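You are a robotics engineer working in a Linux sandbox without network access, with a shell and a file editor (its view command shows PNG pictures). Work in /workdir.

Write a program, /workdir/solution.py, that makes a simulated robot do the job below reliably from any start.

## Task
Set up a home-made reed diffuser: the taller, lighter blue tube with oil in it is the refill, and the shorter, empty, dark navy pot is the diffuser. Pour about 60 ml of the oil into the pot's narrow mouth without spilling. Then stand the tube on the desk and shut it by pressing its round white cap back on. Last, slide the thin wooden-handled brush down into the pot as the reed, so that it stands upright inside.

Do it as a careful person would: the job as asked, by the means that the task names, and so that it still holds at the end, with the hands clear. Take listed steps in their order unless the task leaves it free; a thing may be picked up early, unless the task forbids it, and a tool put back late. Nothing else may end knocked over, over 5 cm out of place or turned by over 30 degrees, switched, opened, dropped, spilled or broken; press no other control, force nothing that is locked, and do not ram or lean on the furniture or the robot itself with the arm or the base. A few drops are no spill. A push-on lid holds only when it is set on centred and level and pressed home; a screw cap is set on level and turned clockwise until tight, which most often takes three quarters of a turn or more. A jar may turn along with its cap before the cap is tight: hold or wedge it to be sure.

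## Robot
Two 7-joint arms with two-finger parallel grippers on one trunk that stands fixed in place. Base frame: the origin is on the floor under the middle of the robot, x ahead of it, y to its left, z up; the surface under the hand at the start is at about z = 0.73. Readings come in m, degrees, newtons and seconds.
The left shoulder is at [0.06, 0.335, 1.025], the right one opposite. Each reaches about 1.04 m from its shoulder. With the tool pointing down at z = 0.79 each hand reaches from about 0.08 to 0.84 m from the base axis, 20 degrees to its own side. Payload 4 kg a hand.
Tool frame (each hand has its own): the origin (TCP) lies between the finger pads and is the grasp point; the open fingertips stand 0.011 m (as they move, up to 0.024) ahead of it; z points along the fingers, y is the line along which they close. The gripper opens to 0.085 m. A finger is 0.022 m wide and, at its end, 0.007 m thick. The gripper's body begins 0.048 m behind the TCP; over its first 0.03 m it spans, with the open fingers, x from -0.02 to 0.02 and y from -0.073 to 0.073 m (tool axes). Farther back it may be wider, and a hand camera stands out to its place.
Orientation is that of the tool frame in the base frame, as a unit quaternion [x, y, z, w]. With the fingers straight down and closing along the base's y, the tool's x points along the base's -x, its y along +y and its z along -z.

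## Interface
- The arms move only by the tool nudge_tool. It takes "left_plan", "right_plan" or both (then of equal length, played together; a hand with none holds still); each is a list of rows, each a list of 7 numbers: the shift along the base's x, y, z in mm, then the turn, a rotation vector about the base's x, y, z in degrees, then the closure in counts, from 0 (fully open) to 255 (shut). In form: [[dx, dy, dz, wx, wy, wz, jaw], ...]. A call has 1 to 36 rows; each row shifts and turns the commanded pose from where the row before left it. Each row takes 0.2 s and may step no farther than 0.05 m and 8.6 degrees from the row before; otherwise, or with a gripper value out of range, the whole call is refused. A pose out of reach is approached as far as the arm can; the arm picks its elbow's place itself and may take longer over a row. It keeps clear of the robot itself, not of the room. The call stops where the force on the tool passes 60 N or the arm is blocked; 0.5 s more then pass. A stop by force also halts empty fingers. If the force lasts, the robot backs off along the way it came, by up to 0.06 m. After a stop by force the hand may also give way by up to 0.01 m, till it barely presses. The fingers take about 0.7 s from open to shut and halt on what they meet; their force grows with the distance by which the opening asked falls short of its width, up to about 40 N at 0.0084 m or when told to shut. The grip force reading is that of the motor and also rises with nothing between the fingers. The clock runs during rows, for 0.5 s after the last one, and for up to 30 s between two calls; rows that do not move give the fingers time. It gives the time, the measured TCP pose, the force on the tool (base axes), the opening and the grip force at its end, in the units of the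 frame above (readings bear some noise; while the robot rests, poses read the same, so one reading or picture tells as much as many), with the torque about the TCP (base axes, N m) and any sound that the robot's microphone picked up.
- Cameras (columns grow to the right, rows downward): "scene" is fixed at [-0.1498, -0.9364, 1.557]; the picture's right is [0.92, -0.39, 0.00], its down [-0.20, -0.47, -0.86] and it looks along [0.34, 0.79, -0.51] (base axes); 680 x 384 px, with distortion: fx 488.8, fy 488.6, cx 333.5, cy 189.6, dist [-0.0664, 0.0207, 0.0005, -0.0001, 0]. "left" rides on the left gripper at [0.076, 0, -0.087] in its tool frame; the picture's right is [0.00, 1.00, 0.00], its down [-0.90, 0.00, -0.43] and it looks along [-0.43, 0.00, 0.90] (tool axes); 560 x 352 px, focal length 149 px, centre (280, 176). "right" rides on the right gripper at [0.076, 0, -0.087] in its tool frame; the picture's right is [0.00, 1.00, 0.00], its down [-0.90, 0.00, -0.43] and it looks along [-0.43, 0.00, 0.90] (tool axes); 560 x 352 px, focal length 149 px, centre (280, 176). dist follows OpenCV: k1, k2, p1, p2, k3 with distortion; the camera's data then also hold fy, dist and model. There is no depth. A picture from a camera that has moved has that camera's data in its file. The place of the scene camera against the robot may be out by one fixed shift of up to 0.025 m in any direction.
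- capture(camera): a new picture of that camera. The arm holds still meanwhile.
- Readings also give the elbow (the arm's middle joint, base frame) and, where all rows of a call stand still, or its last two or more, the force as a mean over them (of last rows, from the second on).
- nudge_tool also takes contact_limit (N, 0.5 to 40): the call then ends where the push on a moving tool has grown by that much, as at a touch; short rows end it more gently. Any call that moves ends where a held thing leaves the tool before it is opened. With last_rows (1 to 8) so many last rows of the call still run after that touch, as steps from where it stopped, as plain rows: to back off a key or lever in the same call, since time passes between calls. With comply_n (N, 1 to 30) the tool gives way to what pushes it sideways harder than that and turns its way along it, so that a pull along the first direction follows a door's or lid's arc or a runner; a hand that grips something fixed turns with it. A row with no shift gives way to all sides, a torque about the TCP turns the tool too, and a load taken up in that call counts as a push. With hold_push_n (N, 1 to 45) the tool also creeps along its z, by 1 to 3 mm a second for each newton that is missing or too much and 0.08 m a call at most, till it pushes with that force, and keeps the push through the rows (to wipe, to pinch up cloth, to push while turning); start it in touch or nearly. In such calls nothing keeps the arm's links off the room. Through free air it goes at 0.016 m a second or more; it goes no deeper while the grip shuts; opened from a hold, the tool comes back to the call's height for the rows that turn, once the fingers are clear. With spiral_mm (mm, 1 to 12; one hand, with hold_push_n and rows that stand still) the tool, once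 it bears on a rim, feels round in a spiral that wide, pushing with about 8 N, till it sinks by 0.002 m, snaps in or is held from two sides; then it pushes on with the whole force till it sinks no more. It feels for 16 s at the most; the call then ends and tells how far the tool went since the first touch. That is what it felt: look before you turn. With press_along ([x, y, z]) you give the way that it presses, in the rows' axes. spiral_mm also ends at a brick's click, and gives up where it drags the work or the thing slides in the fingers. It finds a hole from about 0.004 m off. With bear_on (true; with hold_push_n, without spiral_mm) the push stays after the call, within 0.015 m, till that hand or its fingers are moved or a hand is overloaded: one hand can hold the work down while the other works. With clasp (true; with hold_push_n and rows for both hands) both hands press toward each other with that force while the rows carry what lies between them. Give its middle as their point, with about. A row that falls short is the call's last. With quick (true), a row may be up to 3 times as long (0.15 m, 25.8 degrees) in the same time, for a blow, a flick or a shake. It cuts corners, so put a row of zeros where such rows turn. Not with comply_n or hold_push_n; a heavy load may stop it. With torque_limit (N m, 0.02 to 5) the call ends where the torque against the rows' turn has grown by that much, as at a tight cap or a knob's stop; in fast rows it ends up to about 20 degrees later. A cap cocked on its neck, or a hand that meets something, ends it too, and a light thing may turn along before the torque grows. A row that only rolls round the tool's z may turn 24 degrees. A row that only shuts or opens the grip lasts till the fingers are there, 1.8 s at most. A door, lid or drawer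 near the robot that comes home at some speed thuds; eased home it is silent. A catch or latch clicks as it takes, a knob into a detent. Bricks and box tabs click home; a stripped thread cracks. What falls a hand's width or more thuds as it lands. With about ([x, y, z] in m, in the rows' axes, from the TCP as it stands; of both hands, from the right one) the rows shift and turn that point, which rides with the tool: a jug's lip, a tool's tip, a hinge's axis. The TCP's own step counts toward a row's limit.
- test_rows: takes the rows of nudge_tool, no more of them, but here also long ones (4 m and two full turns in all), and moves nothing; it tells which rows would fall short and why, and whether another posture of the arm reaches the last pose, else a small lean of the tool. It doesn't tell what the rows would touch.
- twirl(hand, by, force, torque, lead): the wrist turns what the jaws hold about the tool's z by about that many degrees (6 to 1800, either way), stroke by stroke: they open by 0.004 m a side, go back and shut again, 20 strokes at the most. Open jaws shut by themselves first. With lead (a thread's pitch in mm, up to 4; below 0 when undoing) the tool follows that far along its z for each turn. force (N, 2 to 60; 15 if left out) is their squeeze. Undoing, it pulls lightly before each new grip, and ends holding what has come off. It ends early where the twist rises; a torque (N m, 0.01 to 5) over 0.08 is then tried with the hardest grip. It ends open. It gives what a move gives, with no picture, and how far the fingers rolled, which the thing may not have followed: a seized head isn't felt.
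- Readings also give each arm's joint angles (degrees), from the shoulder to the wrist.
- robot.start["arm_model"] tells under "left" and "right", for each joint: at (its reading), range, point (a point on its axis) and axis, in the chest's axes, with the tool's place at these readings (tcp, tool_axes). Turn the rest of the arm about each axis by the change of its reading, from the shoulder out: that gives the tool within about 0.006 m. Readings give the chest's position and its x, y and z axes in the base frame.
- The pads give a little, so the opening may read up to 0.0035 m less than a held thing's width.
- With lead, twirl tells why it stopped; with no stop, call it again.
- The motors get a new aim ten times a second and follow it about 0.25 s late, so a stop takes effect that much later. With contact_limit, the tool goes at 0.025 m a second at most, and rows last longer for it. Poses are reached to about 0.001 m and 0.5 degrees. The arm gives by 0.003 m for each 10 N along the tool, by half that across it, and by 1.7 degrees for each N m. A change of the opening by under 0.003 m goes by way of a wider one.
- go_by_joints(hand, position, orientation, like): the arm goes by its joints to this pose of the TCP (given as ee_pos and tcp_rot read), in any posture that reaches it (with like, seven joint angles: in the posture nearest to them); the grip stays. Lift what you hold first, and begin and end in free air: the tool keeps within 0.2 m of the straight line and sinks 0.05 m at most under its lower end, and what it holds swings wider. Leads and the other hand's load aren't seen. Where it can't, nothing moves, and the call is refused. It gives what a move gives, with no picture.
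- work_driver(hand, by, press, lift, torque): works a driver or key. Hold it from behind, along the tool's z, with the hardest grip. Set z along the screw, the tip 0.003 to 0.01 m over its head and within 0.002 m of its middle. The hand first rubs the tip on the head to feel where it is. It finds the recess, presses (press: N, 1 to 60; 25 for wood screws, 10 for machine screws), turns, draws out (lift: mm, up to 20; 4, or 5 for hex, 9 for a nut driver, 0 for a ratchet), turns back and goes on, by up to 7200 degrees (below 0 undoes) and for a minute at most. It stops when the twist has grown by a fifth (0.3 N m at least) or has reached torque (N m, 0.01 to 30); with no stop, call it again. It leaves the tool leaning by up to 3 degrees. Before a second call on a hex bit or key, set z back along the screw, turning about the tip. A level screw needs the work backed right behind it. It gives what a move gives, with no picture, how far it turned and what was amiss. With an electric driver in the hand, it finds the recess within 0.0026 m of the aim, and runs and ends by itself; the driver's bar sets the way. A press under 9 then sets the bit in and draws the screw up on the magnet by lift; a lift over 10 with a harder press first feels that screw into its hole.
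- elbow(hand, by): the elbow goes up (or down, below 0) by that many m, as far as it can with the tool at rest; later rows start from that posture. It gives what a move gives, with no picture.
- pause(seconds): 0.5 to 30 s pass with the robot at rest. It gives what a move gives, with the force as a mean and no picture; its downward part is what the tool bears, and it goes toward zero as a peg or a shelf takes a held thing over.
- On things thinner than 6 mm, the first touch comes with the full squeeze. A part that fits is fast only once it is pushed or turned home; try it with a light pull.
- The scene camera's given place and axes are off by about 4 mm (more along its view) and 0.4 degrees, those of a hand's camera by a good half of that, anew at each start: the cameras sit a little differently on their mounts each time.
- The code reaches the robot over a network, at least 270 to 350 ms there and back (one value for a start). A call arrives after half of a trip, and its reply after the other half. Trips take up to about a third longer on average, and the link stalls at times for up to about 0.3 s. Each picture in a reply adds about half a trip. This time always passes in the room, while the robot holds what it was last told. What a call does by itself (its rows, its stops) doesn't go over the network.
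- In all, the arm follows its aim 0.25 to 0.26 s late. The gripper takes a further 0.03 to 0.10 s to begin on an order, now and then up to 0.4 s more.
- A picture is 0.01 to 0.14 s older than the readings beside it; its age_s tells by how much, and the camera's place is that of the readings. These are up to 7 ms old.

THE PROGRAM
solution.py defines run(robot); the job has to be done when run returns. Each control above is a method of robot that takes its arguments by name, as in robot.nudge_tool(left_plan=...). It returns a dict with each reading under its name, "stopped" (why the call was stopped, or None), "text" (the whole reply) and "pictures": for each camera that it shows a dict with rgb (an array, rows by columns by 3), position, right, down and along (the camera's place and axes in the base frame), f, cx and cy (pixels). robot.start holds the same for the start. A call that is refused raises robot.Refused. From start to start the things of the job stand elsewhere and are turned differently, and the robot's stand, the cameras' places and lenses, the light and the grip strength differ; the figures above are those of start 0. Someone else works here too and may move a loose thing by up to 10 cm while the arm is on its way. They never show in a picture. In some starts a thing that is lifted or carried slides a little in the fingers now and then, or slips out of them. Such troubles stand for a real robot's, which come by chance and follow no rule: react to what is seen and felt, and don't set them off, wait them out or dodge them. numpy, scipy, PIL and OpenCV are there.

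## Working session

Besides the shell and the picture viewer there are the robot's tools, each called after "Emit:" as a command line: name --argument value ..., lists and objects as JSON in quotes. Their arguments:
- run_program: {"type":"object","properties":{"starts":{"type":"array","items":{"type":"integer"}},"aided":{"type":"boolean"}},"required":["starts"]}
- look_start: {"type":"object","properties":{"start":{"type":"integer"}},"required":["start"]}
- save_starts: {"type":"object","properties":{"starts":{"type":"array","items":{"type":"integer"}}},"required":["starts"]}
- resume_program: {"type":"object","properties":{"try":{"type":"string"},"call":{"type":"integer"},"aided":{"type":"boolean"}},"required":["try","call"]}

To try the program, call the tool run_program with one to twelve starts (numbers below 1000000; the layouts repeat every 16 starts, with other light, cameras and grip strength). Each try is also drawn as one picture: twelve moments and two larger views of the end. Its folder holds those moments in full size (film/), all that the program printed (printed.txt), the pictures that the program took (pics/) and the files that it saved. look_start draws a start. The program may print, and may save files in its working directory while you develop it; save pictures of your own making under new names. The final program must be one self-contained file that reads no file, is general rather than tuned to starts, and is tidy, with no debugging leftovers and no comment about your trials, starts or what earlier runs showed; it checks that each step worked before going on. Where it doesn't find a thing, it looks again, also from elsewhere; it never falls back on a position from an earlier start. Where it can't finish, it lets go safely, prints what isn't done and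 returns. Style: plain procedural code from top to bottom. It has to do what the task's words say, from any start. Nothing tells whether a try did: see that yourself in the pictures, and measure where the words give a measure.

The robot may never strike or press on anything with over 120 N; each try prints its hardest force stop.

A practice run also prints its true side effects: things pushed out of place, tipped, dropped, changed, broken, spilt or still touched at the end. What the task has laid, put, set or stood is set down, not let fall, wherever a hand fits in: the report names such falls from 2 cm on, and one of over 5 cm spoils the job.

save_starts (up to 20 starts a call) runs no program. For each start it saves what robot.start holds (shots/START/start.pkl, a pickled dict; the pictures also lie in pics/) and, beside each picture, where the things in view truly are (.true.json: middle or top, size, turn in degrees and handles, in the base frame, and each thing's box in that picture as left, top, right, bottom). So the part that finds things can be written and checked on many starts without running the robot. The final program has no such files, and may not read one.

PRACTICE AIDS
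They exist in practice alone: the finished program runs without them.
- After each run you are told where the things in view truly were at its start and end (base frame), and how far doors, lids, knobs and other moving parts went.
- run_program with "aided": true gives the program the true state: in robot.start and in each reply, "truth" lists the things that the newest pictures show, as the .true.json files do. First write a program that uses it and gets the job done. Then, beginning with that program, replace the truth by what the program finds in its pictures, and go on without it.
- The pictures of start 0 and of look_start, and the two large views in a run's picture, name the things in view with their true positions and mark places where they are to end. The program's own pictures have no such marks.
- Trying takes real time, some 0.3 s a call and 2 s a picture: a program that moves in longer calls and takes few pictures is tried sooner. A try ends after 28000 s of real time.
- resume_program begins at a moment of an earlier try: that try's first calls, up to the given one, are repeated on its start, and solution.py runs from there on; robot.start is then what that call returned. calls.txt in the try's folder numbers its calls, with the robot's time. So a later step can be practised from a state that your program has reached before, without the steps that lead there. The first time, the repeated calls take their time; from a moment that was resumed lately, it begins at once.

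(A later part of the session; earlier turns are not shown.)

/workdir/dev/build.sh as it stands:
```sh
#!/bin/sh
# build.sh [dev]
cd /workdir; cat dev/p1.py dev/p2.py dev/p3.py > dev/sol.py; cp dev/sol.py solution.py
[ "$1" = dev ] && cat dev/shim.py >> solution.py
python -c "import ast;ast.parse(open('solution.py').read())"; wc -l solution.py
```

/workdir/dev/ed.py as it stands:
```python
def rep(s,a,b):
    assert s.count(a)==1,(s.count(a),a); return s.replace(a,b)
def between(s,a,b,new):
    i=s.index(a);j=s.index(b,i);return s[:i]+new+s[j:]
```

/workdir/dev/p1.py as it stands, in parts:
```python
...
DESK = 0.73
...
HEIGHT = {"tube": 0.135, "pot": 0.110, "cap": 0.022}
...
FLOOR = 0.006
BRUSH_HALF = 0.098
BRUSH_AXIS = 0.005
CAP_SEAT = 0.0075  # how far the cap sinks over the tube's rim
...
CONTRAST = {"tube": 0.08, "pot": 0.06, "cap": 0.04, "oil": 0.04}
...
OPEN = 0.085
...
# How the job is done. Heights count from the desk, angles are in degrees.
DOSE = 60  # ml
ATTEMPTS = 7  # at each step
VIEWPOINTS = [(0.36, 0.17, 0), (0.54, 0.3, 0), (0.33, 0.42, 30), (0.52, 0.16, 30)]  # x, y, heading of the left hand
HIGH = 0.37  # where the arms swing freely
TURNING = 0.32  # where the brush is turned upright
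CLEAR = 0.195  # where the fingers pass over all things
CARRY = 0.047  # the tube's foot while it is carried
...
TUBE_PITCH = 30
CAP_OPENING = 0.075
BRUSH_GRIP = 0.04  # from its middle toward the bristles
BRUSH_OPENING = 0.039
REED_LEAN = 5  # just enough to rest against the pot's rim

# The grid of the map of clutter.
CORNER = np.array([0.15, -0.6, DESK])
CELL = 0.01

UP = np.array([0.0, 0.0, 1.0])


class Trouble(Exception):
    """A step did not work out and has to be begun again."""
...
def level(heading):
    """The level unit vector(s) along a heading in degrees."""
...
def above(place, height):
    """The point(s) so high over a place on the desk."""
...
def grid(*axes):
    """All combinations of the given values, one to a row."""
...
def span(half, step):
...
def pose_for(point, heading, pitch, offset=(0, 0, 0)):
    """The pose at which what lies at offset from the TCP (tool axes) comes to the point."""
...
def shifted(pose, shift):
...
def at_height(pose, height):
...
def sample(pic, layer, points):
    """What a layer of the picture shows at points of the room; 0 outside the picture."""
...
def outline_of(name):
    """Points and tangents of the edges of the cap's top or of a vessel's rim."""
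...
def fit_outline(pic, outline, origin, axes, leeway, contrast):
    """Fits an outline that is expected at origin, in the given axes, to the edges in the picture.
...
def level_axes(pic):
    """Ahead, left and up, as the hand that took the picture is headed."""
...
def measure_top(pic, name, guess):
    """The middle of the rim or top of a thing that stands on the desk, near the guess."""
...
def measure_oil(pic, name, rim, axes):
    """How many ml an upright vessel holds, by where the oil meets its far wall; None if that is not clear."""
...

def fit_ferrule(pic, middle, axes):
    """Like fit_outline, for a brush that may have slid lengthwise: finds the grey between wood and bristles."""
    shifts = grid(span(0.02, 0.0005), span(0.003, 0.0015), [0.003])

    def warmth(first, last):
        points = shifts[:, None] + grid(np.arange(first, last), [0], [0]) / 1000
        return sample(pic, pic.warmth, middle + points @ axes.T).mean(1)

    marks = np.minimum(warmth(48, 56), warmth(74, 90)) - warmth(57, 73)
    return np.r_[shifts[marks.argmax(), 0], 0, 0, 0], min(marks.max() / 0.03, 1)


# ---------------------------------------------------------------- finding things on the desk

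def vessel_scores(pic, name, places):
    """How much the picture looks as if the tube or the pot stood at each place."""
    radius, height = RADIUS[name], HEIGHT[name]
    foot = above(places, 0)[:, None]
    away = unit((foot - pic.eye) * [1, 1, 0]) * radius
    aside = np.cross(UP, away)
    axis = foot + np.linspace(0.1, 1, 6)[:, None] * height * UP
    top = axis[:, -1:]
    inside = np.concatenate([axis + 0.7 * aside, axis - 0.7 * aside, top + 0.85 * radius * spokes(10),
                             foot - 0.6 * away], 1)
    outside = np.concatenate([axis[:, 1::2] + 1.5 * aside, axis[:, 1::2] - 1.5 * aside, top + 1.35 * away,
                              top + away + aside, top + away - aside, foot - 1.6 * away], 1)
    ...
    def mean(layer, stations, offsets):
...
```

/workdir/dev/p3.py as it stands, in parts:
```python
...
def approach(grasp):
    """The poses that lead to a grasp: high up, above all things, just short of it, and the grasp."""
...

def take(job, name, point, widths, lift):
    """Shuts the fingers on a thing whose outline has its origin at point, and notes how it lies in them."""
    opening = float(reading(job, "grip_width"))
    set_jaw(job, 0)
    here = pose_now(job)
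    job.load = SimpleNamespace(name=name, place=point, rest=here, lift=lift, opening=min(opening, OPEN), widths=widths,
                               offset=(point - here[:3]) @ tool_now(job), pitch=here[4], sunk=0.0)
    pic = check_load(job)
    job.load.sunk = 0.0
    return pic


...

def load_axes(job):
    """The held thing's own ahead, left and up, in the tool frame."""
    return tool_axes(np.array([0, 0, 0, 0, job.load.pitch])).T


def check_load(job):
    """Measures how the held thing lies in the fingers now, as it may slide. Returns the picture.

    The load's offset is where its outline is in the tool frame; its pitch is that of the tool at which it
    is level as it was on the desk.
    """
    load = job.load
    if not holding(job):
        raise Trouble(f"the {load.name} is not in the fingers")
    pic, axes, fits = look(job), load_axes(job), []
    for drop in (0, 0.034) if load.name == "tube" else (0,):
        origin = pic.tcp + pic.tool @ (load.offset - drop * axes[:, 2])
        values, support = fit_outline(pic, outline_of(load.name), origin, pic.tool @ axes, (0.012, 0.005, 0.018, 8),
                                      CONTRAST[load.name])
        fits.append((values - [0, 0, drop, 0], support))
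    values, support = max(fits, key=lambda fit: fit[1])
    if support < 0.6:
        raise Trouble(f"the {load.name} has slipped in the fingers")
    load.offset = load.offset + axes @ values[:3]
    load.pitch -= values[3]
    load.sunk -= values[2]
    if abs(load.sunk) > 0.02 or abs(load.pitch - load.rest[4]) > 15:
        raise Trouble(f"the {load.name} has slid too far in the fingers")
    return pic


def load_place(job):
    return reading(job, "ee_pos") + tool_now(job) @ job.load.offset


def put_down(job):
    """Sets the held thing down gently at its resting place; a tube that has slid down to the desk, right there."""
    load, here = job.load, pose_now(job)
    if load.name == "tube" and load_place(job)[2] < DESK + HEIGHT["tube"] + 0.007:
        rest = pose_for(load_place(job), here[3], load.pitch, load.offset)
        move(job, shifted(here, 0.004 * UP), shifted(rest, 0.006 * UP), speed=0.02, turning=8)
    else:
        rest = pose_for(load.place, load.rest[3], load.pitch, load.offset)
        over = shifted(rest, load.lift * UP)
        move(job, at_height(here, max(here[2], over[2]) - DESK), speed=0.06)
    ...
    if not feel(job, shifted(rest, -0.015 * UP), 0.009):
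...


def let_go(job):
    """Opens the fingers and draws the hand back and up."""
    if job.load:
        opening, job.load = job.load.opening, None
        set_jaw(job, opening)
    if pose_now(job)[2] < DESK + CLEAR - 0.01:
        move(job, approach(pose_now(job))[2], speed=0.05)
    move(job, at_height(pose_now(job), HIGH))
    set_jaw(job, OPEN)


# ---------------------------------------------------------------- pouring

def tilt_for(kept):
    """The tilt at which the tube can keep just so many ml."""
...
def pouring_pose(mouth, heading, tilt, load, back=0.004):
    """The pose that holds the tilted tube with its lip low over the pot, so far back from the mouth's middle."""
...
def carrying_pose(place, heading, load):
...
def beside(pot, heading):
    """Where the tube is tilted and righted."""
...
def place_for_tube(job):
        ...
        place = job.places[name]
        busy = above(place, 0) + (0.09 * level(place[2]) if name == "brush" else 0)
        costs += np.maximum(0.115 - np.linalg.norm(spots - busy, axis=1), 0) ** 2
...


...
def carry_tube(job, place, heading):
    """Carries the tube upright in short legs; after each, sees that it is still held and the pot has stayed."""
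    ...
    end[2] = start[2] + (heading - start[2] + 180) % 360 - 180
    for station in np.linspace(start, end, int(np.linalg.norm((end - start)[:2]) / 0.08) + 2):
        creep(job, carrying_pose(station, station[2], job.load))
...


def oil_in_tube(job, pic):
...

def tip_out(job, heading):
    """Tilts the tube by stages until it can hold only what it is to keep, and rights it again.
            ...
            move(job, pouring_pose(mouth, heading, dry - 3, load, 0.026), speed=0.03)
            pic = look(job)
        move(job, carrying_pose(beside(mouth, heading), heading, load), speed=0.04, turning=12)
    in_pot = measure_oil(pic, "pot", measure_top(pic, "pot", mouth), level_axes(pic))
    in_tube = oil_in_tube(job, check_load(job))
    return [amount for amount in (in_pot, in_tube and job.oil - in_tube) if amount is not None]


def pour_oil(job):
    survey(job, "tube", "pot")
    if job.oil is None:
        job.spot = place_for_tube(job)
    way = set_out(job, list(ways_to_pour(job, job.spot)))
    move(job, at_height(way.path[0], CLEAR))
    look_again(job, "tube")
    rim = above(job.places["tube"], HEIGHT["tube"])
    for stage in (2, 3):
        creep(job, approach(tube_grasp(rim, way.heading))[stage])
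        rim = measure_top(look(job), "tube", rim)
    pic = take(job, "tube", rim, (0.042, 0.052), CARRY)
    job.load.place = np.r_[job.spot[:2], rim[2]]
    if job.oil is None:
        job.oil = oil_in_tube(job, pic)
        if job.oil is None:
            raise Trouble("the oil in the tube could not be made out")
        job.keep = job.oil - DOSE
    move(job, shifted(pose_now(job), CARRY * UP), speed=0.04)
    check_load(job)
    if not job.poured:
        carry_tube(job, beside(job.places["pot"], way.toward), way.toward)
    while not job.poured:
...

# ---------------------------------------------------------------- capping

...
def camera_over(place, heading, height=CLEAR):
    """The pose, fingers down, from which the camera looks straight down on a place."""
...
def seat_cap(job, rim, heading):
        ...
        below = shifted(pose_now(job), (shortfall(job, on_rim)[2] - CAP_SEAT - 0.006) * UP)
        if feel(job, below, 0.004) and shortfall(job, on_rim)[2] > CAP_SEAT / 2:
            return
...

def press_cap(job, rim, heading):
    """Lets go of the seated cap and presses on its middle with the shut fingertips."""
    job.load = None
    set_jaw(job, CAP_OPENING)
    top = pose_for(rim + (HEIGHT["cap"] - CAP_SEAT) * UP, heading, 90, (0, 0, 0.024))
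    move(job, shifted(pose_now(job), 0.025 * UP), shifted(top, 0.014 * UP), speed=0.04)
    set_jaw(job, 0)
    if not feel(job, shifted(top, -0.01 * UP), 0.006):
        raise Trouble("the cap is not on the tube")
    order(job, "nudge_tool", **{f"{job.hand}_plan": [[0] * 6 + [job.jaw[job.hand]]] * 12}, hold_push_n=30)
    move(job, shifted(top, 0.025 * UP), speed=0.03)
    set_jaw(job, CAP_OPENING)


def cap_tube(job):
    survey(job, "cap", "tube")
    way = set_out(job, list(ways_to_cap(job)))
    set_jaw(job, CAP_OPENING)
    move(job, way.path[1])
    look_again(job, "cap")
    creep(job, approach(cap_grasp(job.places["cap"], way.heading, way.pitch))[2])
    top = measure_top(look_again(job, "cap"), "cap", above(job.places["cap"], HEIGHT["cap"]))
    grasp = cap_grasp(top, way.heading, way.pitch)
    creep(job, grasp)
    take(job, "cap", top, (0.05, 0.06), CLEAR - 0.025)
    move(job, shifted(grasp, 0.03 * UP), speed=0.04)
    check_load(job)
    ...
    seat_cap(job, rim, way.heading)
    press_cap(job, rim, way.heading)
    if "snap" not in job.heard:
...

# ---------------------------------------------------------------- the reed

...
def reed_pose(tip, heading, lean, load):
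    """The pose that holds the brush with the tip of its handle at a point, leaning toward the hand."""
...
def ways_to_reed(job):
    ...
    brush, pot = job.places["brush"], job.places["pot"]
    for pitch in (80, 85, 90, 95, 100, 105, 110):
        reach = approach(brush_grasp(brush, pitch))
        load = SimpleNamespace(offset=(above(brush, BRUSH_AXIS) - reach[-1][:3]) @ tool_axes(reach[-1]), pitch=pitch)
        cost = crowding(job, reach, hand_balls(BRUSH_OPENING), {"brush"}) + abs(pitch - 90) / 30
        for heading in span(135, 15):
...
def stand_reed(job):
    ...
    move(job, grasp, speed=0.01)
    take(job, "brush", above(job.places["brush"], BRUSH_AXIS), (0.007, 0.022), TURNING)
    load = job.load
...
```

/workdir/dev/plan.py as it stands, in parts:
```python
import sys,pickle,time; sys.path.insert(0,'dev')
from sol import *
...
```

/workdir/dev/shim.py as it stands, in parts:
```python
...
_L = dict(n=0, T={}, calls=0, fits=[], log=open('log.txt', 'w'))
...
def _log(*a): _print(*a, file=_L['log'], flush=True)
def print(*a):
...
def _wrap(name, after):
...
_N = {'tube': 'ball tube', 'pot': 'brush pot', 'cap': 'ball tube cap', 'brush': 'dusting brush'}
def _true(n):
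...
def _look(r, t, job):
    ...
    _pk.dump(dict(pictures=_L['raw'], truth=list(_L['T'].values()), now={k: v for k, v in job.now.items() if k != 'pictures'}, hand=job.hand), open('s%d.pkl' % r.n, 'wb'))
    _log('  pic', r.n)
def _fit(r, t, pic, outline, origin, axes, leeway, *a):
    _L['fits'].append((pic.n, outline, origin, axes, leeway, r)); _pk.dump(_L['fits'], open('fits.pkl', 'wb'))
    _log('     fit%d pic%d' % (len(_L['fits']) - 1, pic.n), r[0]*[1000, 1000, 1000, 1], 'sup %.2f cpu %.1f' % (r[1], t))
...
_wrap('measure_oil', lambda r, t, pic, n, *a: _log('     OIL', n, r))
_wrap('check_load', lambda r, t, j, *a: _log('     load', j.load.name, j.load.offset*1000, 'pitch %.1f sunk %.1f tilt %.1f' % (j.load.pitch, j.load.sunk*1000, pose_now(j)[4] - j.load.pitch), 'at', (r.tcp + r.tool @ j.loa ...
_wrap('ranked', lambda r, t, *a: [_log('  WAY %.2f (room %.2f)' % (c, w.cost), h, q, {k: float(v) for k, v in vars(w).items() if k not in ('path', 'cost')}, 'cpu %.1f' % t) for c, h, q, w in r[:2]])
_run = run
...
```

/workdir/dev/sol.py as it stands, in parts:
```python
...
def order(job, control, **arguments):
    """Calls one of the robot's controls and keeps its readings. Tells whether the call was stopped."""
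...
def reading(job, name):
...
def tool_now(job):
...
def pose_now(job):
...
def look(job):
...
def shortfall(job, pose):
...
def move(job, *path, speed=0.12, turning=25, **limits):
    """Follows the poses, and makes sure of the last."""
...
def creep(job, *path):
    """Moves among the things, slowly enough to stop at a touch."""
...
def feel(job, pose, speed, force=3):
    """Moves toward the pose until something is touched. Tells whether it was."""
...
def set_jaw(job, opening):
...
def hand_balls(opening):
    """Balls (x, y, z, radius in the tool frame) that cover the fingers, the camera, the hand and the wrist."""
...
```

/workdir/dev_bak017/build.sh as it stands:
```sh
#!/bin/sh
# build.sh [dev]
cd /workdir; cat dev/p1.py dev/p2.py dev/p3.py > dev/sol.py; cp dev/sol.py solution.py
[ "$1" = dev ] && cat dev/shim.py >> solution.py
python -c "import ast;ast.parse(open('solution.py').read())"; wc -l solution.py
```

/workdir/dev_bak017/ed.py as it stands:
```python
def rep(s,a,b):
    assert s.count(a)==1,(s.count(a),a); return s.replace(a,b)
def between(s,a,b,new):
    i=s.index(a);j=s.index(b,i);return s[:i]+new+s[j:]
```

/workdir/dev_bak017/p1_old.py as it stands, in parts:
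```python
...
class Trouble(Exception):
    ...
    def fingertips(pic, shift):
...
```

```bash
cd /workdir && cat > /tmp/e.py <<'E'
import sys; sys.path.insert(0,'dev')
from ed import *
s=open('dev/p1.py').read()
s=between(s,'CAP_OPENING = 0.075','# The grid of the map','''BRUSH_GRIP = 0.04  # from its middle toward the bristles
REED_LEAN = 4.5  # just enough to rest against the pot's rim

# For each thing that is taken: the opening of the fingers before, the widths that they may read on it,
# how far it may slide in them, and how high it is lifted to be brought back.
OPENING = {"tube": OPEN, "cap": 0.075, "brush": 0.039}
WIDTHS = {"tube": (0.042, 0.052), "cap": (0.05, 0.06), "brush": (0.006, 0.022)}
SLIDE = {"tube": 0.02, "cap": 0.012, "brush": 0.012}
LIFT = {"tube": CARRY, "cap": CLEAR - 0.025, "brush": TURNING - 0.025}

''')
s=between(s,'def fit_ferrule','# ---------------------------------------------------------------- finding things','''def fit_ferrule(pic, middle, axes):
    """Like fit_outline, for a brush that may have slid lengthwise: finds the grey between wood and bristles."""
    shifts = grid(span(0.02, 0.0005), span(0.003, 0.0015), [0.003])

    def warmth(first, last):
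        points = shifts[:, None] + grid(np.arange(first, last), [0], [0]) / 1000
        return sample(pic, pic.warmth, middle + points @ axes.T).mean(1)

    marks = np.minimum(warmth(48, 56), warmth(74, 90)) - warmth(57, 73)
    return np.r_[shifts[marks.argmax(), 0], 0, 0, 0], marks.max() / 0.1


def fit_tip(pic, middle, axes):
    """How far the tip of the brush's handle lies off toward the brush's own up, and how clearly it shows."""
    shifts = grid([-BRUSH_HALF], span(0.012, 0.0015), span(0.03, 0.0005))

    def warmth(first, last):
        points = shifts[:, None] + grid(np.arange(first, last), [0], [0]) / 1000
        return sample(pic, pic.rgb[..., 0] - pic.rgb[..., 2], middle + points @ axes.T).mean(1)

    marks = warmth(0, 16) - warmth(-16, 0)
    return shifts[marks.argmax(), 2], marks.max()


''')
open('dev/p1.py','w').write(s)

s=open('dev/p3.py').read()
s=between(s,'def take(','def load_axes','''def take(job, name, point):
    """Shuts the fingers on a thing whose outline has its origin at point, and notes how it lies in them."""
    set_jaw(job, 0)
    here = pose_now(job)
    offset = (point - here[:3]) @ tool_now(job)
    job.load = SimpleNamespace(name=name, place=point, rest=here, first=offset, offset=offset, pitch=here[4])
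    return check_load(job)


def holding(job):
    least, most = WIDTHS[job.load.name]
    return least < reading(job, "grip_width") < most


''')
s=between(s,'    pic, axes, fits = look(job), load_axes(job), []','def load_place','''    pic = look(job)
    origin, axes = load_place(job), pic.tool @ load_axes(job)
    if load.name == "brush":
        values, support = fit_ferrule(pic, origin, axes)
    else:
        fits = []
        for drop in (0, 0.034) if load.name == "tube" else (0,):
            values, support = fit_outline(pic, outline_of(load.name), origin - drop * axes[:, 2], axes,
                                          (0.012, 0.005, 0.018, 8), CONTRAST[load.name])
            fits.append((values - [0, 0, drop, 0], support))
        values, support = max(fits, key=lambda fit: fit[1])
    if support < 0.6:
        raise Trouble(f"the {load.name} has slipped in the fingers")
    load.offset = load.offset + load_axes(job) @ values[:3]
    load.pitch -= values[3]
    if np.linalg.norm(load.offset - load.first) > SLIDE[load.name] or abs(load.pitch - load.rest[4]) > 15:
        raise Trouble(f"the {load.name} has slid too far in the fingers")
    return pic


''')
s=rep(s,'load.lift * UP','LIFT[load.name] * UP')
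s=between(s,'def let_go','# ---------------------------------------------------------------- pouring','''def let_go(job):
    name, job.load = job.load.name, None
    set_jaw(job, OPENING[name])


def withdraw(job):
    """Draws the empty hand back and up."""
    if pose_now(job)[2] < DESK + CLEAR - 0.01:
        move(job, approach(pose_now(job))[2], speed=0.05)
    move(job, at_height(pose_now(job), HIGH))
    set_jaw(job, OPEN)


''')
s=rep(s,'/ 0.08) + 2):','/ 0.08) + 2)[1:]:')
s=between(s,'def tip_out','def pour_oil','''def tilt_now(job):
    return pose_now(job)[4] - job.load.pitch


def tilt_tube(job, mouth, heading, tilt, seconds, **lip):
    """Tilts the tube about its lip, which stays over the pot."""
    tilts = np.linspace(tilt_now(job), tilt, 6)
    move(job, *(pouring_pose(mouth, heading, tilt, job.load, **lip) for tilt in tilts[1:]),
         speed=0.025, turning=max(np.ptp(tilts) / seconds, 0.8))


def tip_out(job, heading):
    """Tilts the tube by stages until it can hold only what it is to keep, and rights it again.

    Returns how many ml have gone over by now, by the levels in the pot and in the tube.
    """
    mouth, dry = above(job.places["pot"], HEIGHT["pot"]), tilt_for(job.oil) - 8
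    try:
        move(job, pouring_pose(mouth, heading, dry - 8, job.load, back=0.052), speed=0.04, turning=10)
        mouth = measure_top(check_load(job), "pot", mouth)
        move(job, pouring_pose(mouth, heading, dry, job.load), speed=0.03, turning=8)
        check_load(job)
        for share in (1 / 3, 2 / 3, 0.95, 1):
            tilt_tube(job, mouth, heading, tilt_for(job.oil + share * (job.keep - job.oil)), 5)
            mouth = measure_top(check_load(job), "pot", mouth)
        order(job, "pause", seconds=3)
        tilt_tube(job, mouth, heading, dry + 12, 2.5, back=0.016)
        order(job, "pause", seconds=2)
        pic = look(job)
    finally:
        if tilt_now(job) > dry + 2:
            tilt_tube(job, mouth, heading, dry, 2, back=0.012)
        move(job, carrying_pose(beside(mouth, heading), heading, job.load), speed=0.04, turning=12)
    in_pot = measure_oil(pic, "pot", measure_top(pic, "pot", mouth), level_axes(pic))
    in_tube = oil_in_tube(job, check_load(job))
    if in_pot is None and in_tube is None:
        raise Trouble("the oil could not be made out")
    return max(in_pot or 0, job.oil - (in_tube or job.oil))


''')
s=rep(s,'take(job, "tube", rim, (0.042, 0.052), CARRY)','take(job, "tube", rim)')
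s=rep(s,'''            raise Trouble("the oil in the tube could not be made out")
        job.keep = job.oil - DOSE
''','''            raise Trouble("the oil could not be made out")
        job.keep = job.oil - DOSE - CLING
''')
s=between(s,'''    if not job.poured:
        carry_tube''','# ---------------------------------------------------------------- capping','''    for _ in range(3):
        if job.poured < DOSE - 4:
            carry_tube(job, beside(job.places["pot"], way.toward), way.toward)
            job.poured = tip_out(job, way.toward)
            job.keep = max(job.keep - (DOSE - job.poured), job.oil - DOSE - 12)
    if job.poured < DOSE - 8:
        raise Trouble("too little oil has come out")
    carry_tube(job, job.spot, way.heading)
    put_down(job)
    let_go(job)


''')
s=s.replace('CAP_OPENING','OPENING["cap"]').replace('BRUSH_OPENING','OPENING["brush"]')
s=rep(s,'if feel(job, below, 0.004) and shortfall(job, on_rim)[2] > CAP_SEAT / 2:','if (feel(job, below, 0.004) and shortfall(job, on_rim)[2] > CAP_SEAT / 2) or "snap" in job.heard:')
s=between(s,'def press_cap','def cap_tube','''def press_cap(job, rim, heading):
    """Presses on the middle of the seated cap with the shut fingertips."""
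    top = pose_for(rim + (HEIGHT["cap"] - CAP_SEAT) * UP, heading, 90, (0, 0, 0.024))
    move(job, shifted(pose_now(job), 0.025 * UP), shifted(top, 0.014 * UP), speed=0.04)
    set_jaw(job, 0)
    if not feel(job, shifted(top, -0.01 * UP), 0.006):
        raise Trouble("the cap is not on the tube")
    order(job, "nudge_tool", **{f"{job.hand}_plan": [[0] * 6 + [job.jaw[job.hand]]] * 12}, hold_push_n=30)
    move(job, shifted(top, 0.025 * UP), speed=0.03)


def tug_cap(job, cap, grasp):
    """Takes the cap again and lifts it a little: it is fast if the tube's weight hangs on it."""
    set_jaw(job, OPENING["cap"])
    creep(job, shifted(grasp, 0.025 * UP), grasp)
    set_jaw(job, 0)
    job.load = cap
    move(job, shifted(grasp, 0.005 * UP), speed=0.01)
    order(job, "pause", seconds=3)
    if reading(job, "mean force")[2] > -0.7:
        raise Trouble("the cap does not hold")
    feel(job, shifted(grasp, -0.005 * UP), 0.006)
    let_go(job)


''')
s=rep(s,'take(job, "cap", top, (0.05, 0.06), CLEAR - 0.025)','take(job, "cap", top)')
s=between(s,'    press_cap(job, rim, way.heading)','# ---------------------------------------------------------------- the reed','''    cap, grasp = job.load, pose_now(job)
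    let_go(job)
    press_cap(job, rim, way.heading)
    if "snap" not in job.heard:
        tug_cap(job, cap, grasp)
    job.loose.remove("cap")
    del job.places["cap"]


''')
s=rep(s,'for pitch in (80, 85, 90, 95, 100, 105, 110):','for pitch in (103, 107, 111):')
s=rep(s,' + abs(pitch - 90) / 30','')
s=s[:s.index('    take(job, "brush"')]+'''    take(job, "brush", above(job.places["brush"], BRUSH_AXIS))
    move(job, shifted(grasp, 0.03 * UP), speed=0.04)
    check_tip(job)
    move(job, *approach(grasp)[2:0:-1])
    move(job, camera_over(job.places["pot"], way.heading))
    mouth = measure_top(check_load(job), "pot", above(job.places["pot"], HEIGHT["pot"]))
    lower_reed(job, mouth, way.heading)
    let_go(job)
    look(job)
    set_jaw(job, OPEN)
    look(job)
    for _ in range(4):
        order(job, "pause", seconds=15)
        look(job)


def check_tip(job):
    """Measures where the tip of the held brush is, as the brush may pivot in the fingers."""
    pic, load = check_load(job), job.load
    off, support = fit_tip(pic, load_place(job), pic.tool @ load_axes(job))


def lower_reed(job, mouth, heading):
    """Turns the brush upright, slides it into the pot, and stands it on the floor, leaning toward the rim."""
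    load = job.load
    entry = reed_pose(mouth + 0.02 * UP, heading, 0, load)
    move(job, at_height(pose_now(job), TURNING - 0.05), at_height(entry, TURNING))
    check_load(job)
    creep(job, reed_pose(mouth + 0.02 * UP, heading, 0, load))
    check_tip(job)
    creep(job, reed_pose(mouth + 0.015 * UP, heading, 0, load), reed_pose(above(mouth, FLOOR + 0.02), heading, 0, load))
    check_load(job)
    foot = above(mouth, FLOOR) - 0.008 * level(heading)
    creep(job, reed_pose(foot + 0.012 * UP, heading, REED_LEAN, load))
    if not feel(job, reed_pose(foot - 0.012 * UP, heading, REED_LEAN, load), 0.006, 1):
        raise Trouble("the brush did not meet the pot's floor")
    look(job)


# ---------------------------------------------------------------- the job

def attempt(job, action, title):
    """Carries out the action and tells whether it worked."""
    try:
        action(job)
    except Trouble as trouble:
        print(f"While {title}, {trouble}.")
        return False
    return True


def get_clear(job):
    """Sets down what is still held, lets go and withdraws, as far as each of these works."""
    if job.load and holding(job):
        attempt(job, check_load, "getting clear")
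        attempt(job, put_down, "getting clear")
    if job.load:
        attempt(job, let_go, "getting clear")
    attempt(job, withdraw, "getting clear")


def run(robot):
    job = SimpleNamespace(robot=robot, now=robot.start, arms=robot.start["arm_model"], hand="right", heard="",
                          jaw={"left": 0, "right": 0}, loose=["tube", "pot", "cap", "brush"], places={},
                          views=[], clutter=None, load=None, spot=None, oil=None, keep=None, poured=0)
    steps = [(pour_oil, "pouring the oil and standing the tube on the desk"), (cap_tube, "capping the tube"),
             (stand_reed, "standing the brush in the pot")]
    for index, (step, title) in enumerate(steps):
        for _ in range(ATTEMPTS):
            done = attempt(job, step, title)
            get_clear(job)
            if done:
                break
        else:
            print("Not done:", "; ".join(title for _, title in steps[index:]))
            return
'''
open('dev/p3.py','w').write(s)
s=open('dev/p1.py').read()
s=rep(s,'DOSE = 60  # ml\n','DOSE = 60  # ml\nCLING = 2  # ml that stay in the tube above the level of its lip\n')
open('dev/p1.py','w').write(s)
s=open('dev/shim.py').read()
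s=rep(s,"'pitch %.1f sunk %.1f tilt %.1f' % (j.load.pitch, j.load.sunk*1000,","'pitch %.1f slid %.1f tilt %.1f' % (j.load.pitch, np.linalg.norm(j.load.offset - j.load.first)*1000,")
s=rep(s,"_wrap('ranked'","_wrap('fit_ferrule', lambda r, t, *a: _log('     ferrule %.1f sup %.2f' % (r[0][0]*1000, r[1])))\n_wrap('fit_tip', lambda r, t, pic, *a: _log('     TIP pic%d %.1f sup %.2f' % (pic.n, r[0]*1000, r[1])))\n_wrap('ranked'")
s=rep(s,"    _log('  pic', r.n)","    _log('  pic', r.n)\n    for n in ('pot', 'tube'):\n        if _L['T'].get(_N[n], {}).get('tilt', 0) > 0 and not (job.load and job.load.name == n): _log('  TILTED', n, _true(n))")
open('dev/shim.py','w').write(s)
E
python /tmp/e.py; dev/build.sh dev; sed -i 's/    show(.pour.,job,ways_to_pour(job,spot));/    ("R" in os.environ or show("pour",job,ways_to_pour(job,spot)));/; s/    show(.cap .,job,ways_to_cap(job));/    ("R" in os.environ or show("cap",job,ways_to_cap(job)));/; s/^import sys,pickle,time/import os,sys,pickle,time/' dev/plan.py; R=1 python dev/plan.py $(seq 0 15) | paste - -
```

```text
1120 solution.py
0 tube [440. -67.] pot [303. 355.] shift [15. 35.]	    reed 6.88 (5.55) right [29. 14. -8. 82. 12. 92. 53.] {'heading': 75.0, 'pitch': 103.0} 0.5s
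1 tube [ 484. -155.] pot [312. 260.] shift [15. 35.]	    reed 1.45 (0.57) right [81. 23. 69. 85. -1. 91. 77.] {'heading': 120.0, 'pitch': 111.0} 0.5s
2 tube [435. -58.] pot [485. 201.] shift [ 0. 38.]	    reed 36.83 (35.42) right [57. 21. 40. 76. -1. 92. 72.] {'heading': 30.0, 'pitch': 103.0} 0.5s
3 tube [486. -66.] pot [392. 192.] shift [18.  8.]	    reed 1.51 (0.15) right [ -5.  32. -73.  79.  37. 107.  26.] {'heading': 90.0, 'pitch': 107.0} 0.6s
4 tube [ 456. -151.] pot [325. 302.] shift [35. 15.]	    reed 2.03 (0.76) right [-16.  21. -64.  84.  28.  96.  42.] {'heading': 90.0, 'pitch': 103.0} 0.6s
5 tube [416. -47.] pot [516.  16.] shift [-15.  35.]	    reed 9.24 (7.90) right [39. 13.  6. 82. 10. 91. 57.] {'heading': 90.0, 'pitch': 103.0} 0.3s
6 tube [375. -16.] pot [278.  28.] shift [18.  8.]	    reed 7.75 (6.22) right [38. 14.  5. 82. 10. 91. 56.] {'heading': -30.0, 'pitch': 103.0} 0.4s
7 tube [447. -64.] pot [478.  95.] shift [ 0. 38.]	    reed 157.39 (156.28) right [  1.  27. -51.  72.  30. 100.  41.] {'heading': -15.0, 'pitch': 103.0} 0.7s
8 tube [461. -76.] pot [411.   9.] shift [38.  0.]	    reed 1.41 (0.41) left [  54.   34.    6.   52.  -12.   85. -139.] {'heading': 30.0, 'pitch': 103.0} 0.5s
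9 tube [453. -66.] pot [566. -31.] shift [0. 0.]	    reed 28.91 (27.63) right [ -8.  23. -52.  77.  28.  96.  48.] {'heading': -45.0, 'pitch': 103.0} 0.9s
10 tube [399. -74.] pot [341. 160.] shift [ 0. 38.]	    reed 413.86 (412.69) right [ 19.  15. -21.  81.  15.  93.  50.] {'heading': 0.0, 'pitch': 103.0} 0.8s
11 tube [508. -54.] pot [398. -63.] shift [18.  8.]	    reed 1.39 (0.36) right [26. 17.  1. 78. 12. 91. 64.] {'heading': 120.0, 'pitch': 103.0} 0.9s
12 tube [ 495. -143.] pot [ 364. -115.] shift [ 8. 18.]	    reed 823.05 (821.95) right [ 13.  12. -20.  86.  15.  91.  57.] {'heading': 105.0, 'pitch': 103.0} 0.4s
13 tube [394.  43.] pot [411. 336.] shift [0. 0.]	    reed 8.07 (6.84) right [34. 19. -9. 76. 12. 95. 48.] {'heading': 60.0, 'pitch': 103.0} 0.6s
14 tube [ 487. -119.] pot [349.  57.] shift [ 8. 18.]	    reed 2.78 (1.64) right [29. 14. -8. 82. 12. 92. 53.] {'heading': -15.0, 'pitch': 103.0} 0.3s
15 tube [489. -82.] pot [451. 331.] shift [ 8. 18.]	    reed 1.49 (0.19) left [  54.   33.    6.   52.  -12.   85. -139.] {'heading': 75.0, 'pitch': 103.0} 0.5s
```

```bash
cd /workdir && cat > /tmp/e.py <<'E'
import sys; sys.path.insert(0,'dev')
from ed import *
s=open('dev/p3.py').read()
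s=rep(s,'for pitch in (103, 107, 111):','for pitch in (80, 86, 92, 98, 104, 110):')
s=rep(s,'hand_balls(OPENING["brush"]), {"brush"})','hand_balls(OPENING["brush"]), {"brush"}) + abs(pitch - 104) / 15')
s=rep(s,'(0.09 * level(place[2]) if','(0.12 * level(place[2]) if')
open('dev/p3.py','w').write(s)
E
python /tmp/e.py; dev/build.sh dev; python dev/plan.py $(seq 0 15) | sed "s/\[[^]]*\] {/{/; s/'//g; s/  */ /g; s/ [0-9.]*s$//; s/heading/h/; s/toward/t/; s/pitch/p/" | paste - - - -
```

```text
1120 solution.py
0 tube [440. -67.] pot [303. 355.] shift [27. 27.]	 pour 3.27 (0.22) left {h: 30.0, t: 97.5}	 cap 0.66 (0.26) left {h: 0.0, p: 90.0}	 reed 2.40 (0.97) right {h: 75.0, p: 98.0}
1 tube [ 484. -155.] pot [312. 260.] shift [ 15. -35.]	 pour 3.44 (1.14) left {h: 15.0, t: 82.5}	 cap 1.32 (0.30) right {h: -180.0, p: 90.0}	 reed 6.09 (4.13) right {h: 90.0, p: 92.0}
2 tube [435. -58.] pot [485. 201.] shift [-15. 35.]	 pour 1.09 (0.10) left {h: 30.0, t: 52.5}	 cap 0.69 (0.27) right {h: 0.0, p: 90.0}	 reed 3.30 (1.07) right {h: 30.0, p: 92.0}
3 tube [486. -66.] pot [392. 192.] shift [18. 8.]	 pour 3.47 (1.85) left {h: 0.0, t: 45.0}	 cap 0.73 (0.33) left {h: 0.0, p: 90.0}	 reed 1.60 (0.10) right {h: 90.0, p: 104.0}
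4 tube [ 456. -151.] pot [325. 302.] shift [38. 0.]	 pour 2.76 (0.53) left {h: 0.0, t: 90.0}	 cap 1.14 (0.50) left {h: 0.0, p: 90.0}	 reed 2.55 (1.08) right {h: 90.0, p: 98.0}
5 tube [416. -47.] pot [516. 16.] shift [ 0. 38.]	 pour 1.03 (0.15) left {h: 30.0, t: 30.0}	 cap 0.63 (0.22) left {h: -180.0, p: 90.0}	 reed 3.13 (1.45) right {h: 90.0, p: 98.0}
6 tube [375. -16.] pot [278. 28.] shift [27. 27.]	 pour 1.17 (0.17) right {h: 120.0, t: 142.5}	 cap 0.67 (0.26) left {h: -180.0, p: 90.0}	 reed 2.09 (0.45) right {h: -30.0, p: 104.0}
7 tube [447. -64.] pot [478. 95.] shift [ 0. 38.]	 pour 0.99 (0.08) left {h: 30.0, t: 52.5}	 cap 0.66 (0.25) right {h: 0.0, p: 90.0}	 reed 3.83 (2.29) right {h: -15.0, p: 92.0}
8 tube [461. -76.] pot [411. 9.] shift [35. 15.]	 pour 5.76 (3.85) right {h: 75.0, t: 97.5}	 cap 0.59 (0.19) left {h: 0.0, p: 90.0}	 reed 1.47 (0.50) left {h: 30.0, p: 104.0}
9 tube [453. -66.] pot [566. -31.] shift [-15. 35.]	 pour 0.91 (0.07) left {h: 30.0, t: 30.0}	 cap 0.73 (0.22) right {h: 0.0, p: 90.0}	 reed 2.72 (0.93) right {h: 60.0, p: 104.0}
10 tube [399. -74.] pot [341. 160.] shift [ 0. 38.]	 pour 1.16 (0.17) right {h: 120.0, t: 120.0}	 cap 0.64 (0.24) left {h: -180.0, p: 90.0}	 reed 4.38 (2.23) right {h: 0.0, p: 86.0}
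11 tube [508. -54.] pot [398. -63.] shift [18. 8.]	 pour 18.97 (17.04) left {h: -75.0, t: -120.0}	 cap 0.75 (0.26) right {h: 0.0, p: 90.0}	 reed 1.48 (0.47) right {h: 120.0, p: 104.0}
12 tube [ 495. -143.] pot [ 364. -115.] shift [ 14. -14.]	 pour 10.97 (10.01) right {h: 105.0, t: 127.5}	 cap 5.33 (4.92) left {h: 15.0, p: 75.0}	 reed 11.57 (9.10) right {h: 105.0, p: 86.0}
13 tube [394. 43.] pot [411. 336.] shift [ 0. 20.]	 pour 1.18 (0.05) left {h: 30.0, t: 75.0}	 cap 0.61 (0.24) left {h: -180.0, p: 90.0}	 reed 1.62 (0.41) right {h: 60.0, p: 104.0}
14 tube [ 487. -119.] pot [349. 57.] shift [ 8. -18.]	 pour 3.23 (2.14) left {h: 15.0, t: 37.5}	 cap 1.02 (0.35) right {h: -180.0, p: 90.0}	 reed 5.07 (3.03) right {h: -15.0, p: 86.0}
15 tube [489. -82.] pot [451. 331.] shift [ 8. 18.]	 pour 3.15 (1.89) left {h: 0.0, t: 67.5}	 cap 0.74 (0.36) left {h: 0.0, p: 90.0}	 reed 1.49 (0.24) left {h: 75.0, p: 104.0}
```

Emit:
run_program --starts '[6,8,9,11,12,15]' --aided true

```text
start 6: the program ran to its end; ended at 406 s after 152 calls; force stops 0; side effects: none; picture: runs/018_start6/film.png
truly, at the start (base frame, m): ball tube middle [0.376, -0.015, 0.797], turned 63.0 degrees; brush pot middle [0.279, 0.028, 0.785], turned 151.0 degrees; dusting brush middle [0.4, -0.222, 0.734], turned -180.0 degrees; brush pot top [0.279, 0.028, 0.736], turned 151.0 degrees; table tennis ball middle [0.585, -0.18, 0.754], turned 179.0 degrees; usb stick middle [0.586, -0.325, 0.734], turned -110.0 degrees; ball tube cap middle [0.35, -0.15, 0.741], turned 180.0 degrees; table tennis ball middle [0.57, -0.115, 0.754], turned -15.0 degrees; cracked ball middle [0.646, -0.197, 0.751], turned -83.0 degrees; ball tray middle [0.61, -0.13, 0.746], turned 180.0 degrees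; table tennis ball middle [0.64, -0.125, 0.754], turned 82.0 degrees; table tennis ball middle [0.598, -0.07, 0.754], turned -112.0 degrees; table tennis ball middle [0.65, -0.065, 0.754], turned 151.0 degrees; sponge middle [0.545, 0.13, 0.746]
truly, at the end (base frame, m): ball tube middle [0.396, 0.013, 0.797], turned 64.0 degrees; brush pot middle [0.279, 0.028, 0.785], turned 151.0 degrees; dusting brush middle [0.283, 0.01, 0.832], turned -163.0 degrees; brush pot top [0.279, 0.028, 0.736], turned 151.0 degrees; ball tube cap middle [0.396, 0.013, 0.868], turned 180.0 degrees; table tennis ball middle [0.57, -0.115, 0.754], turned -15.0 degrees

start 8: the program ran to its end; ended at 514 s after 198 calls; force stops 0; side effects: none; picture: runs/018_start8/film.png
truly, at the start (base frame, m): ball tube middle [0.457, -0.074, 0.797], turned 124.0 degrees; brush pot middle [0.409, 0.01, 0.785], turned 139.0 degrees; dusting brush middle [0.4, -0.222, 0.734], turned -180.0 degrees; ball tube cap middle [0.35, -0.15, 0.741], turned 180.0 degrees; table tennis ball middle [0.585, -0.18, 0.754], turned 179.0 degrees; table tennis ball middle [0.57, -0.115, 0.754], turned -15.0 degrees
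truly, at the end (base frame, m): ball tube middle [0.495, -0.068, 0.797], turned 124.0 degrees; brush pot middle [0.409, 0.01, 0.785], turned 139.0 degrees; dusting brush middle [0.419, 0.027, 0.833], turned 147.0 degrees; brush pot top [0.409, 0.01, 0.736], turned 139.0 degrees; ball tube cap middle [0.495, -0.068, 0.868], turned 180.0 degrees; sponge middle [0.551, 0.137, 0.746]; plastic tub middle [0.817, 0.012, 0.956], turned 180.0 degrees; table tennis ball middle [0.598, -0.07, 0.754], turned -112.0 degrees; mug middle [0.57, 0.3, 0.777], turned -140.0 degrees; table tennis ball middle [0.57, -0.115, 0.754], turned -15.0 degrees; table tennis ball middle [0.65, -0.065, 0.754], turned 151.0 degrees; wooden riser middle [0.817, 0.012, 0.809], turned 180.0 degrees; table tennis ball middle [0.64, -0.125, 0.754], turned 82.0 degrees
While standing the brush in the pot, the hand was stopped on its way.
While standing the brush in the pot, the hand was stopped on its way.

start 9: the program crashed; ended at 424 s after 180 calls; force stops 0; side effects: none; picture: runs/018_start9/film.png
truly, at the start (base frame, m): ball tube middle [0.456, -0.059, 0.797], turned -24.0 degrees; brush pot middle [0.567, -0.033, 0.785], turned -17.0 degrees; dusting brush middle [0.45, -0.272, 0.734], turned -180.0 degrees; brush pot top [0.567, -0.033, 0.736], turned -17.0 degrees; sponge middle [0.595, 0.08, 0.746]; ball tube cap middle [0.4, -0.2, 0.741], turned 180.0 degrees; plastic tub middle [0.867, -0.038, 0.956], turned 180.0 degrees; mug middle [0.62, 0.25, 0.777], turned -140.0 degrees; table tennis ball middle [0.648, -0.12, 0.754], turned -112.0 degrees; table tennis ball middle [0.635, -0.23, 0.754], turned 179.0 degrees; usb stick middle [0.636, -0.375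, 0.734], turned -110.0 degrees; table tennis ball middle [0.7, -0.115, 0.754], turned 151.0 degrees; table tennis ball middle [0.62, -0.165, 0.754], turned -15.0 degrees; wooden riser middle [0.867, -0.038, 0.809], turned 180.0 degrees; table tennis ball middle [0.69, -0.175, 0.754], turned 82.0 degrees; cracked ball middle [0.696, -0.247, 0.751], turned -83.0 degrees
truly, at the end (base frame, m): ball tube middle [0.452, -0.039, 0.797], turned -23.0 degrees; brush pot middle [0.567, -0.033, 0.785], turned -17.0 degrees; dusting brush middle [0.419, -0.094, 0.734], turned 110.0 degrees; brush pot top [0.567, -0.033, 0.736], turned -17.0 degrees; mug middle [0.62, 0.25, 0.777], turned -140.0 degrees; ball tube cap middle [0.452, -0.039, 0.868], turned 180.0 degrees; table tennis ball middle [0.635, -0.23, 0.754], turned 179.0 degrees; table tennis ball middle [0.62, -0.165, 0.754], turned -15.0 degrees; cracked ball middle [0.696, -0.247, 0.751], turned -83.0 degrees; usb stick middle [0.636, -0.375, 0.734], turned -110.0 degrees; table tennis ball middle [0.69, -0.175, 0.754], turned 82.0 degrees; ball tray middle [0.66, -0.18, 0.746], turned 180.0 degrees; table tennis ball middle [0.648, -0.12, 0.754], turned -112.0 degrees; sponge middle [0.595, 0.08, 0.746]; table tennis ball middle [0.7, -0.115, 0.754], turned 151.0 degrees; plastic tub middle [0.867, -0.038, 0.956], turned 180.0 degrees
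While capping the tube, the cap has slid too far in the fingers.
While standing the brush in the pot, the hand was stopped on its way.
While standing the brush in the pot, neither hand has a clear way.
While standing the brush in the pot, neither hand has a clear way.
While standing the brush in the pot, neither hand has a clear way.
Traceback (most recent call last):
  File "solution.py", line 1036, in attempt
    action(job)
    ~~~~~~^^^^^
  File "solution.py", line 980, in stand_reed
    way = set_out(job, list(ways_to_reed(job)))
  File "solution.py", line 610, in set_out
    raise Trouble("neither hand has a clear way")
<run_path>.Trouble: neither hand has a clear way

During handling of the above exception, another exception occurred:

Traceback (most recent call last):
  File "solution.py", line 1120, in run
    def run(robot): _run(_Robot(robot))
                    ~~~~^^^^^^^^^^^^^^^
  File "solution.py", line 1061, in run
    done = attempt(job, step, title)
  File "solution.py", line 1038, in attempt
    print(f"While {title}, {trouble}.")
    ~~~~~^^^^^^^^^^^^^^^^^^^^^^^^^^^^^^
  File "solution.py", line 1078, in print
    if _L['said'].count(a) >= 3 and 'sli' not in a[0]: raise SystemError('same trouble thrice')
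                                                       ^^^^^^^^^^^^^^^^^^^^^^^^^^^^^^^^^^^^^^^^
SystemError: same trouble thrice

start 11: the program ran to its end; ended at 389 s after 144 calls; force stops 0; side effects: none; picture: runs/018_start11/film.png
truly, at the start (base frame, m): ball tube middle [0.505, -0.055, 0.797], turned -123.0 degrees; brush pot middle [0.396, -0.064, 0.785], turned 132.0 degrees; dusting brush middle [0.45, -0.272, 0.734], turned -180.0 degrees; sponge middle [0.595, 0.08, 0.746]; mug middle [0.62, 0.25, 0.777], turned -140.0 degrees; ball tube cap middle [0.4, -0.2, 0.741], turned 180.0 degrees; table tennis ball middle [0.648, -0.12, 0.754], turned -112.0 degrees; table tennis ball middle [0.62, -0.165, 0.754], turned -15.0 degrees
truly, at the end (base frame, m): ball tube middle [0.526, -0.042, 0.797], turned -123.0 degrees; brush pot middle [0.396, -0.064, 0.785], turned 132.0 degrees; dusting brush middle [0.404, -0.081, 0.833], turned -146.0 degrees; brush pot top [0.396, -0.064, 0.736], turned 132.0 degrees; ball tube cap middle [0.526, -0.042, 0.869], turned -180.0 degrees; table tennis ball middle [0.62, -0.165, 0.754], turned -15.0 degrees; table tennis ball middle [0.648, -0.12, 0.754], turned -112.0 degrees; table tennis ball middle [0.635, -0.23, 0.754], turned 179.0 degrees; ball tray middle [0.66, -0.18, 0.746], turned -180.0 degrees; table tennis ball middle [0.69, -0.175, 0.754], turned 82.0 degrees; table tennis ball middle [0.7, -0.115, 0.754], turned 151.0 degrees; cracked ball middle [0.696, -0.247, 0.751], turned -83.0 degrees; sponge middle [0.595, 0.08, 0.746]

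start 12: the program crashed; ended at 325 s after 124 calls; force stops 0; side effects: ball tube tipped; spilled 92 ml or g; something was spilt; picture: runs/018_start12/film.png
truly, at the start (base frame, m): ball tube middle [0.495, -0.145, 0.797], turned -85.0 degrees; brush pot middle [0.364, -0.116, 0.785], turned -39.0 degrees; dusting brush middle [0.4, -0.272, 0.734], turned -180.0 degrees; brush pot top [0.364, -0.116, 0.736], turned -39.0 degrees; plastic tub middle [0.817, -0.038, 0.956], turned -180.0 degrees; sponge middle [0.545, 0.08, 0.746]; wooden riser middle [0.817, -0.038, 0.809], turned -180.0 degrees; table tennis ball middle [0.598, -0.12, 0.754], turned -112.0 degrees; mug middle [0.57, 0.25, 0.777], turned -140.0 degrees; table tennis ball middle [0.65, -0.115, 0.754], turned 151.0 degrees; table tennis ball middle [0.57, -0.165, 0.754], turned -15.0 degrees; table tennis ball middle [0.64, -0.175, 0.754], turned 82.0 degrees; ball tray middle [0.61, -0.18, 0.746], turned -180.0 degrees; table tennis ball middle [0.585, -0.23, 0.754], turned 179.0 degrees
truly, at the end (base frame, m): ball tube middle [0.43, -0.161, 0.754], turned -82.0 degrees; brush pot middle [0.363, -0.116, 0.785], turned -41.0 degrees; dusting brush middle [0.403, -0.289, 0.734], turned -180.0 degrees; brush pot top [0.363, -0.116, 0.736], turned -41.0 degrees; table tennis ball middle [0.64, -0.175, 0.754], turned 82.0 degrees; table tennis ball middle [0.598, -0.12, 0.754], turned -112.0 degrees; table tennis ball middle [0.57, -0.165, 0.754], turned -15.0 degrees; table tennis ball middle [0.65, -0.115, 0.754], turned 151.0 degrees; table tennis ball middle [0.585, -0.23, 0.754], turned 179.0 degrees; ball tray middle [0.61, -0.18, 0.746], turned 180.0 degrees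; cracked ball middle [0.647, -0.247, 0.751], turned -83.0 degrees; plastic tub middle [0.817, -0.038, 0.956], turned -180.0 degrees; wooden riser middle [0.817, -0.038, 0.809], turned -180.0 degrees; usb stick middle [0.586, -0.375, 0.734], turned -110.0 degrees; sponge middle [0.545, 0.08, 0.746]; ball tube cap middle [0.339, -0.216, 0.741], turned 178.0 degrees
While capping the tube, the cap is not where it was.
While capping the tube, the cap is not where it was.
While capping the tube, the cap is not where it was.
Traceback (most recent call last):
  File "solution.py", line 1036, in attempt
    action(job)
    ~~~~~~^^^^^
  File "solution.py", line 929, in cap_tube
    look_again(job, "cap")
    ~~~~~~~~~~^^^^^^^^^^^^
  File "solution.py", line 478, in look_again
    raise Trouble(f"the {name} is not where it was")
<run_path>.Trouble: the cap is not where it was

During handling of the above exception, another exception occurred:

Traceback (most recent call last):
  File "solution.py", line 1120, in run
    def run(robot): _run(_Robot(robot))
                    ~~~~^^^^^^^^^^^^^^^
  File "solution.py", line 1061, in run
    done = attempt(job, step, title)
  File "solution.py", line 1038, in attempt
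    print(f"While {title}, {trouble}.")
    ~~~~~^^^^^^^^^^^^^^^^^^^^^^^^^^^^^^
  File "solution.py", line 1078, in print
    if _L['said'].count(a) >= 3 and 'sli' not in a[0]: raise SystemError('same trouble thrice')
                                                       ^^^^^^^^^^^^^^^^^^^^^^^^^^^^^^^^^^^^^^^^
SystemError: same trouble thrice

start 15: the program ran to its end; ended at 556 s after 201 calls; force stops 0; side effects: none; picture: runs/018_start15/film.png
truly, at the start (base frame, m): ball tube middle [0.489, -0.079, 0.797], turned -66.0 degrees; brush pot middle [0.45, 0.331, 0.785], turned -115.0 degrees; dusting brush middle [0.4, -0.222, 0.734], turned -180.0 degrees; brush pot top [0.45, 0.331, 0.736], turned -115.0 degrees; mug middle [0.57, 0.3, 0.777], turned -140.0 degrees; sponge middle [0.545, 0.13, 0.746]; ball tube cap middle [0.35, -0.15, 0.741], turned 180.0 degrees
truly, at the end (base frame, m): ball tube middle [0.508, -0.041, 0.797], turned -67.0 degrees; brush pot middle [0.45, 0.331, 0.785], turned -115.0 degrees; dusting brush middle [0.445, 0.312, 0.833], turned 164.0 degrees; brush pot top [0.45, 0.331, 0.736], turned -115.0 degrees; ball tube cap middle [0.508, -0.041, 0.869], turned -180.0 degrees; mug middle [0.57, 0.3, 0.777], turned -140.0 degrees; sponge middle [0.545, 0.13, 0.746]
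While standing the brush in the pot, the brush is not in the fingers.
```

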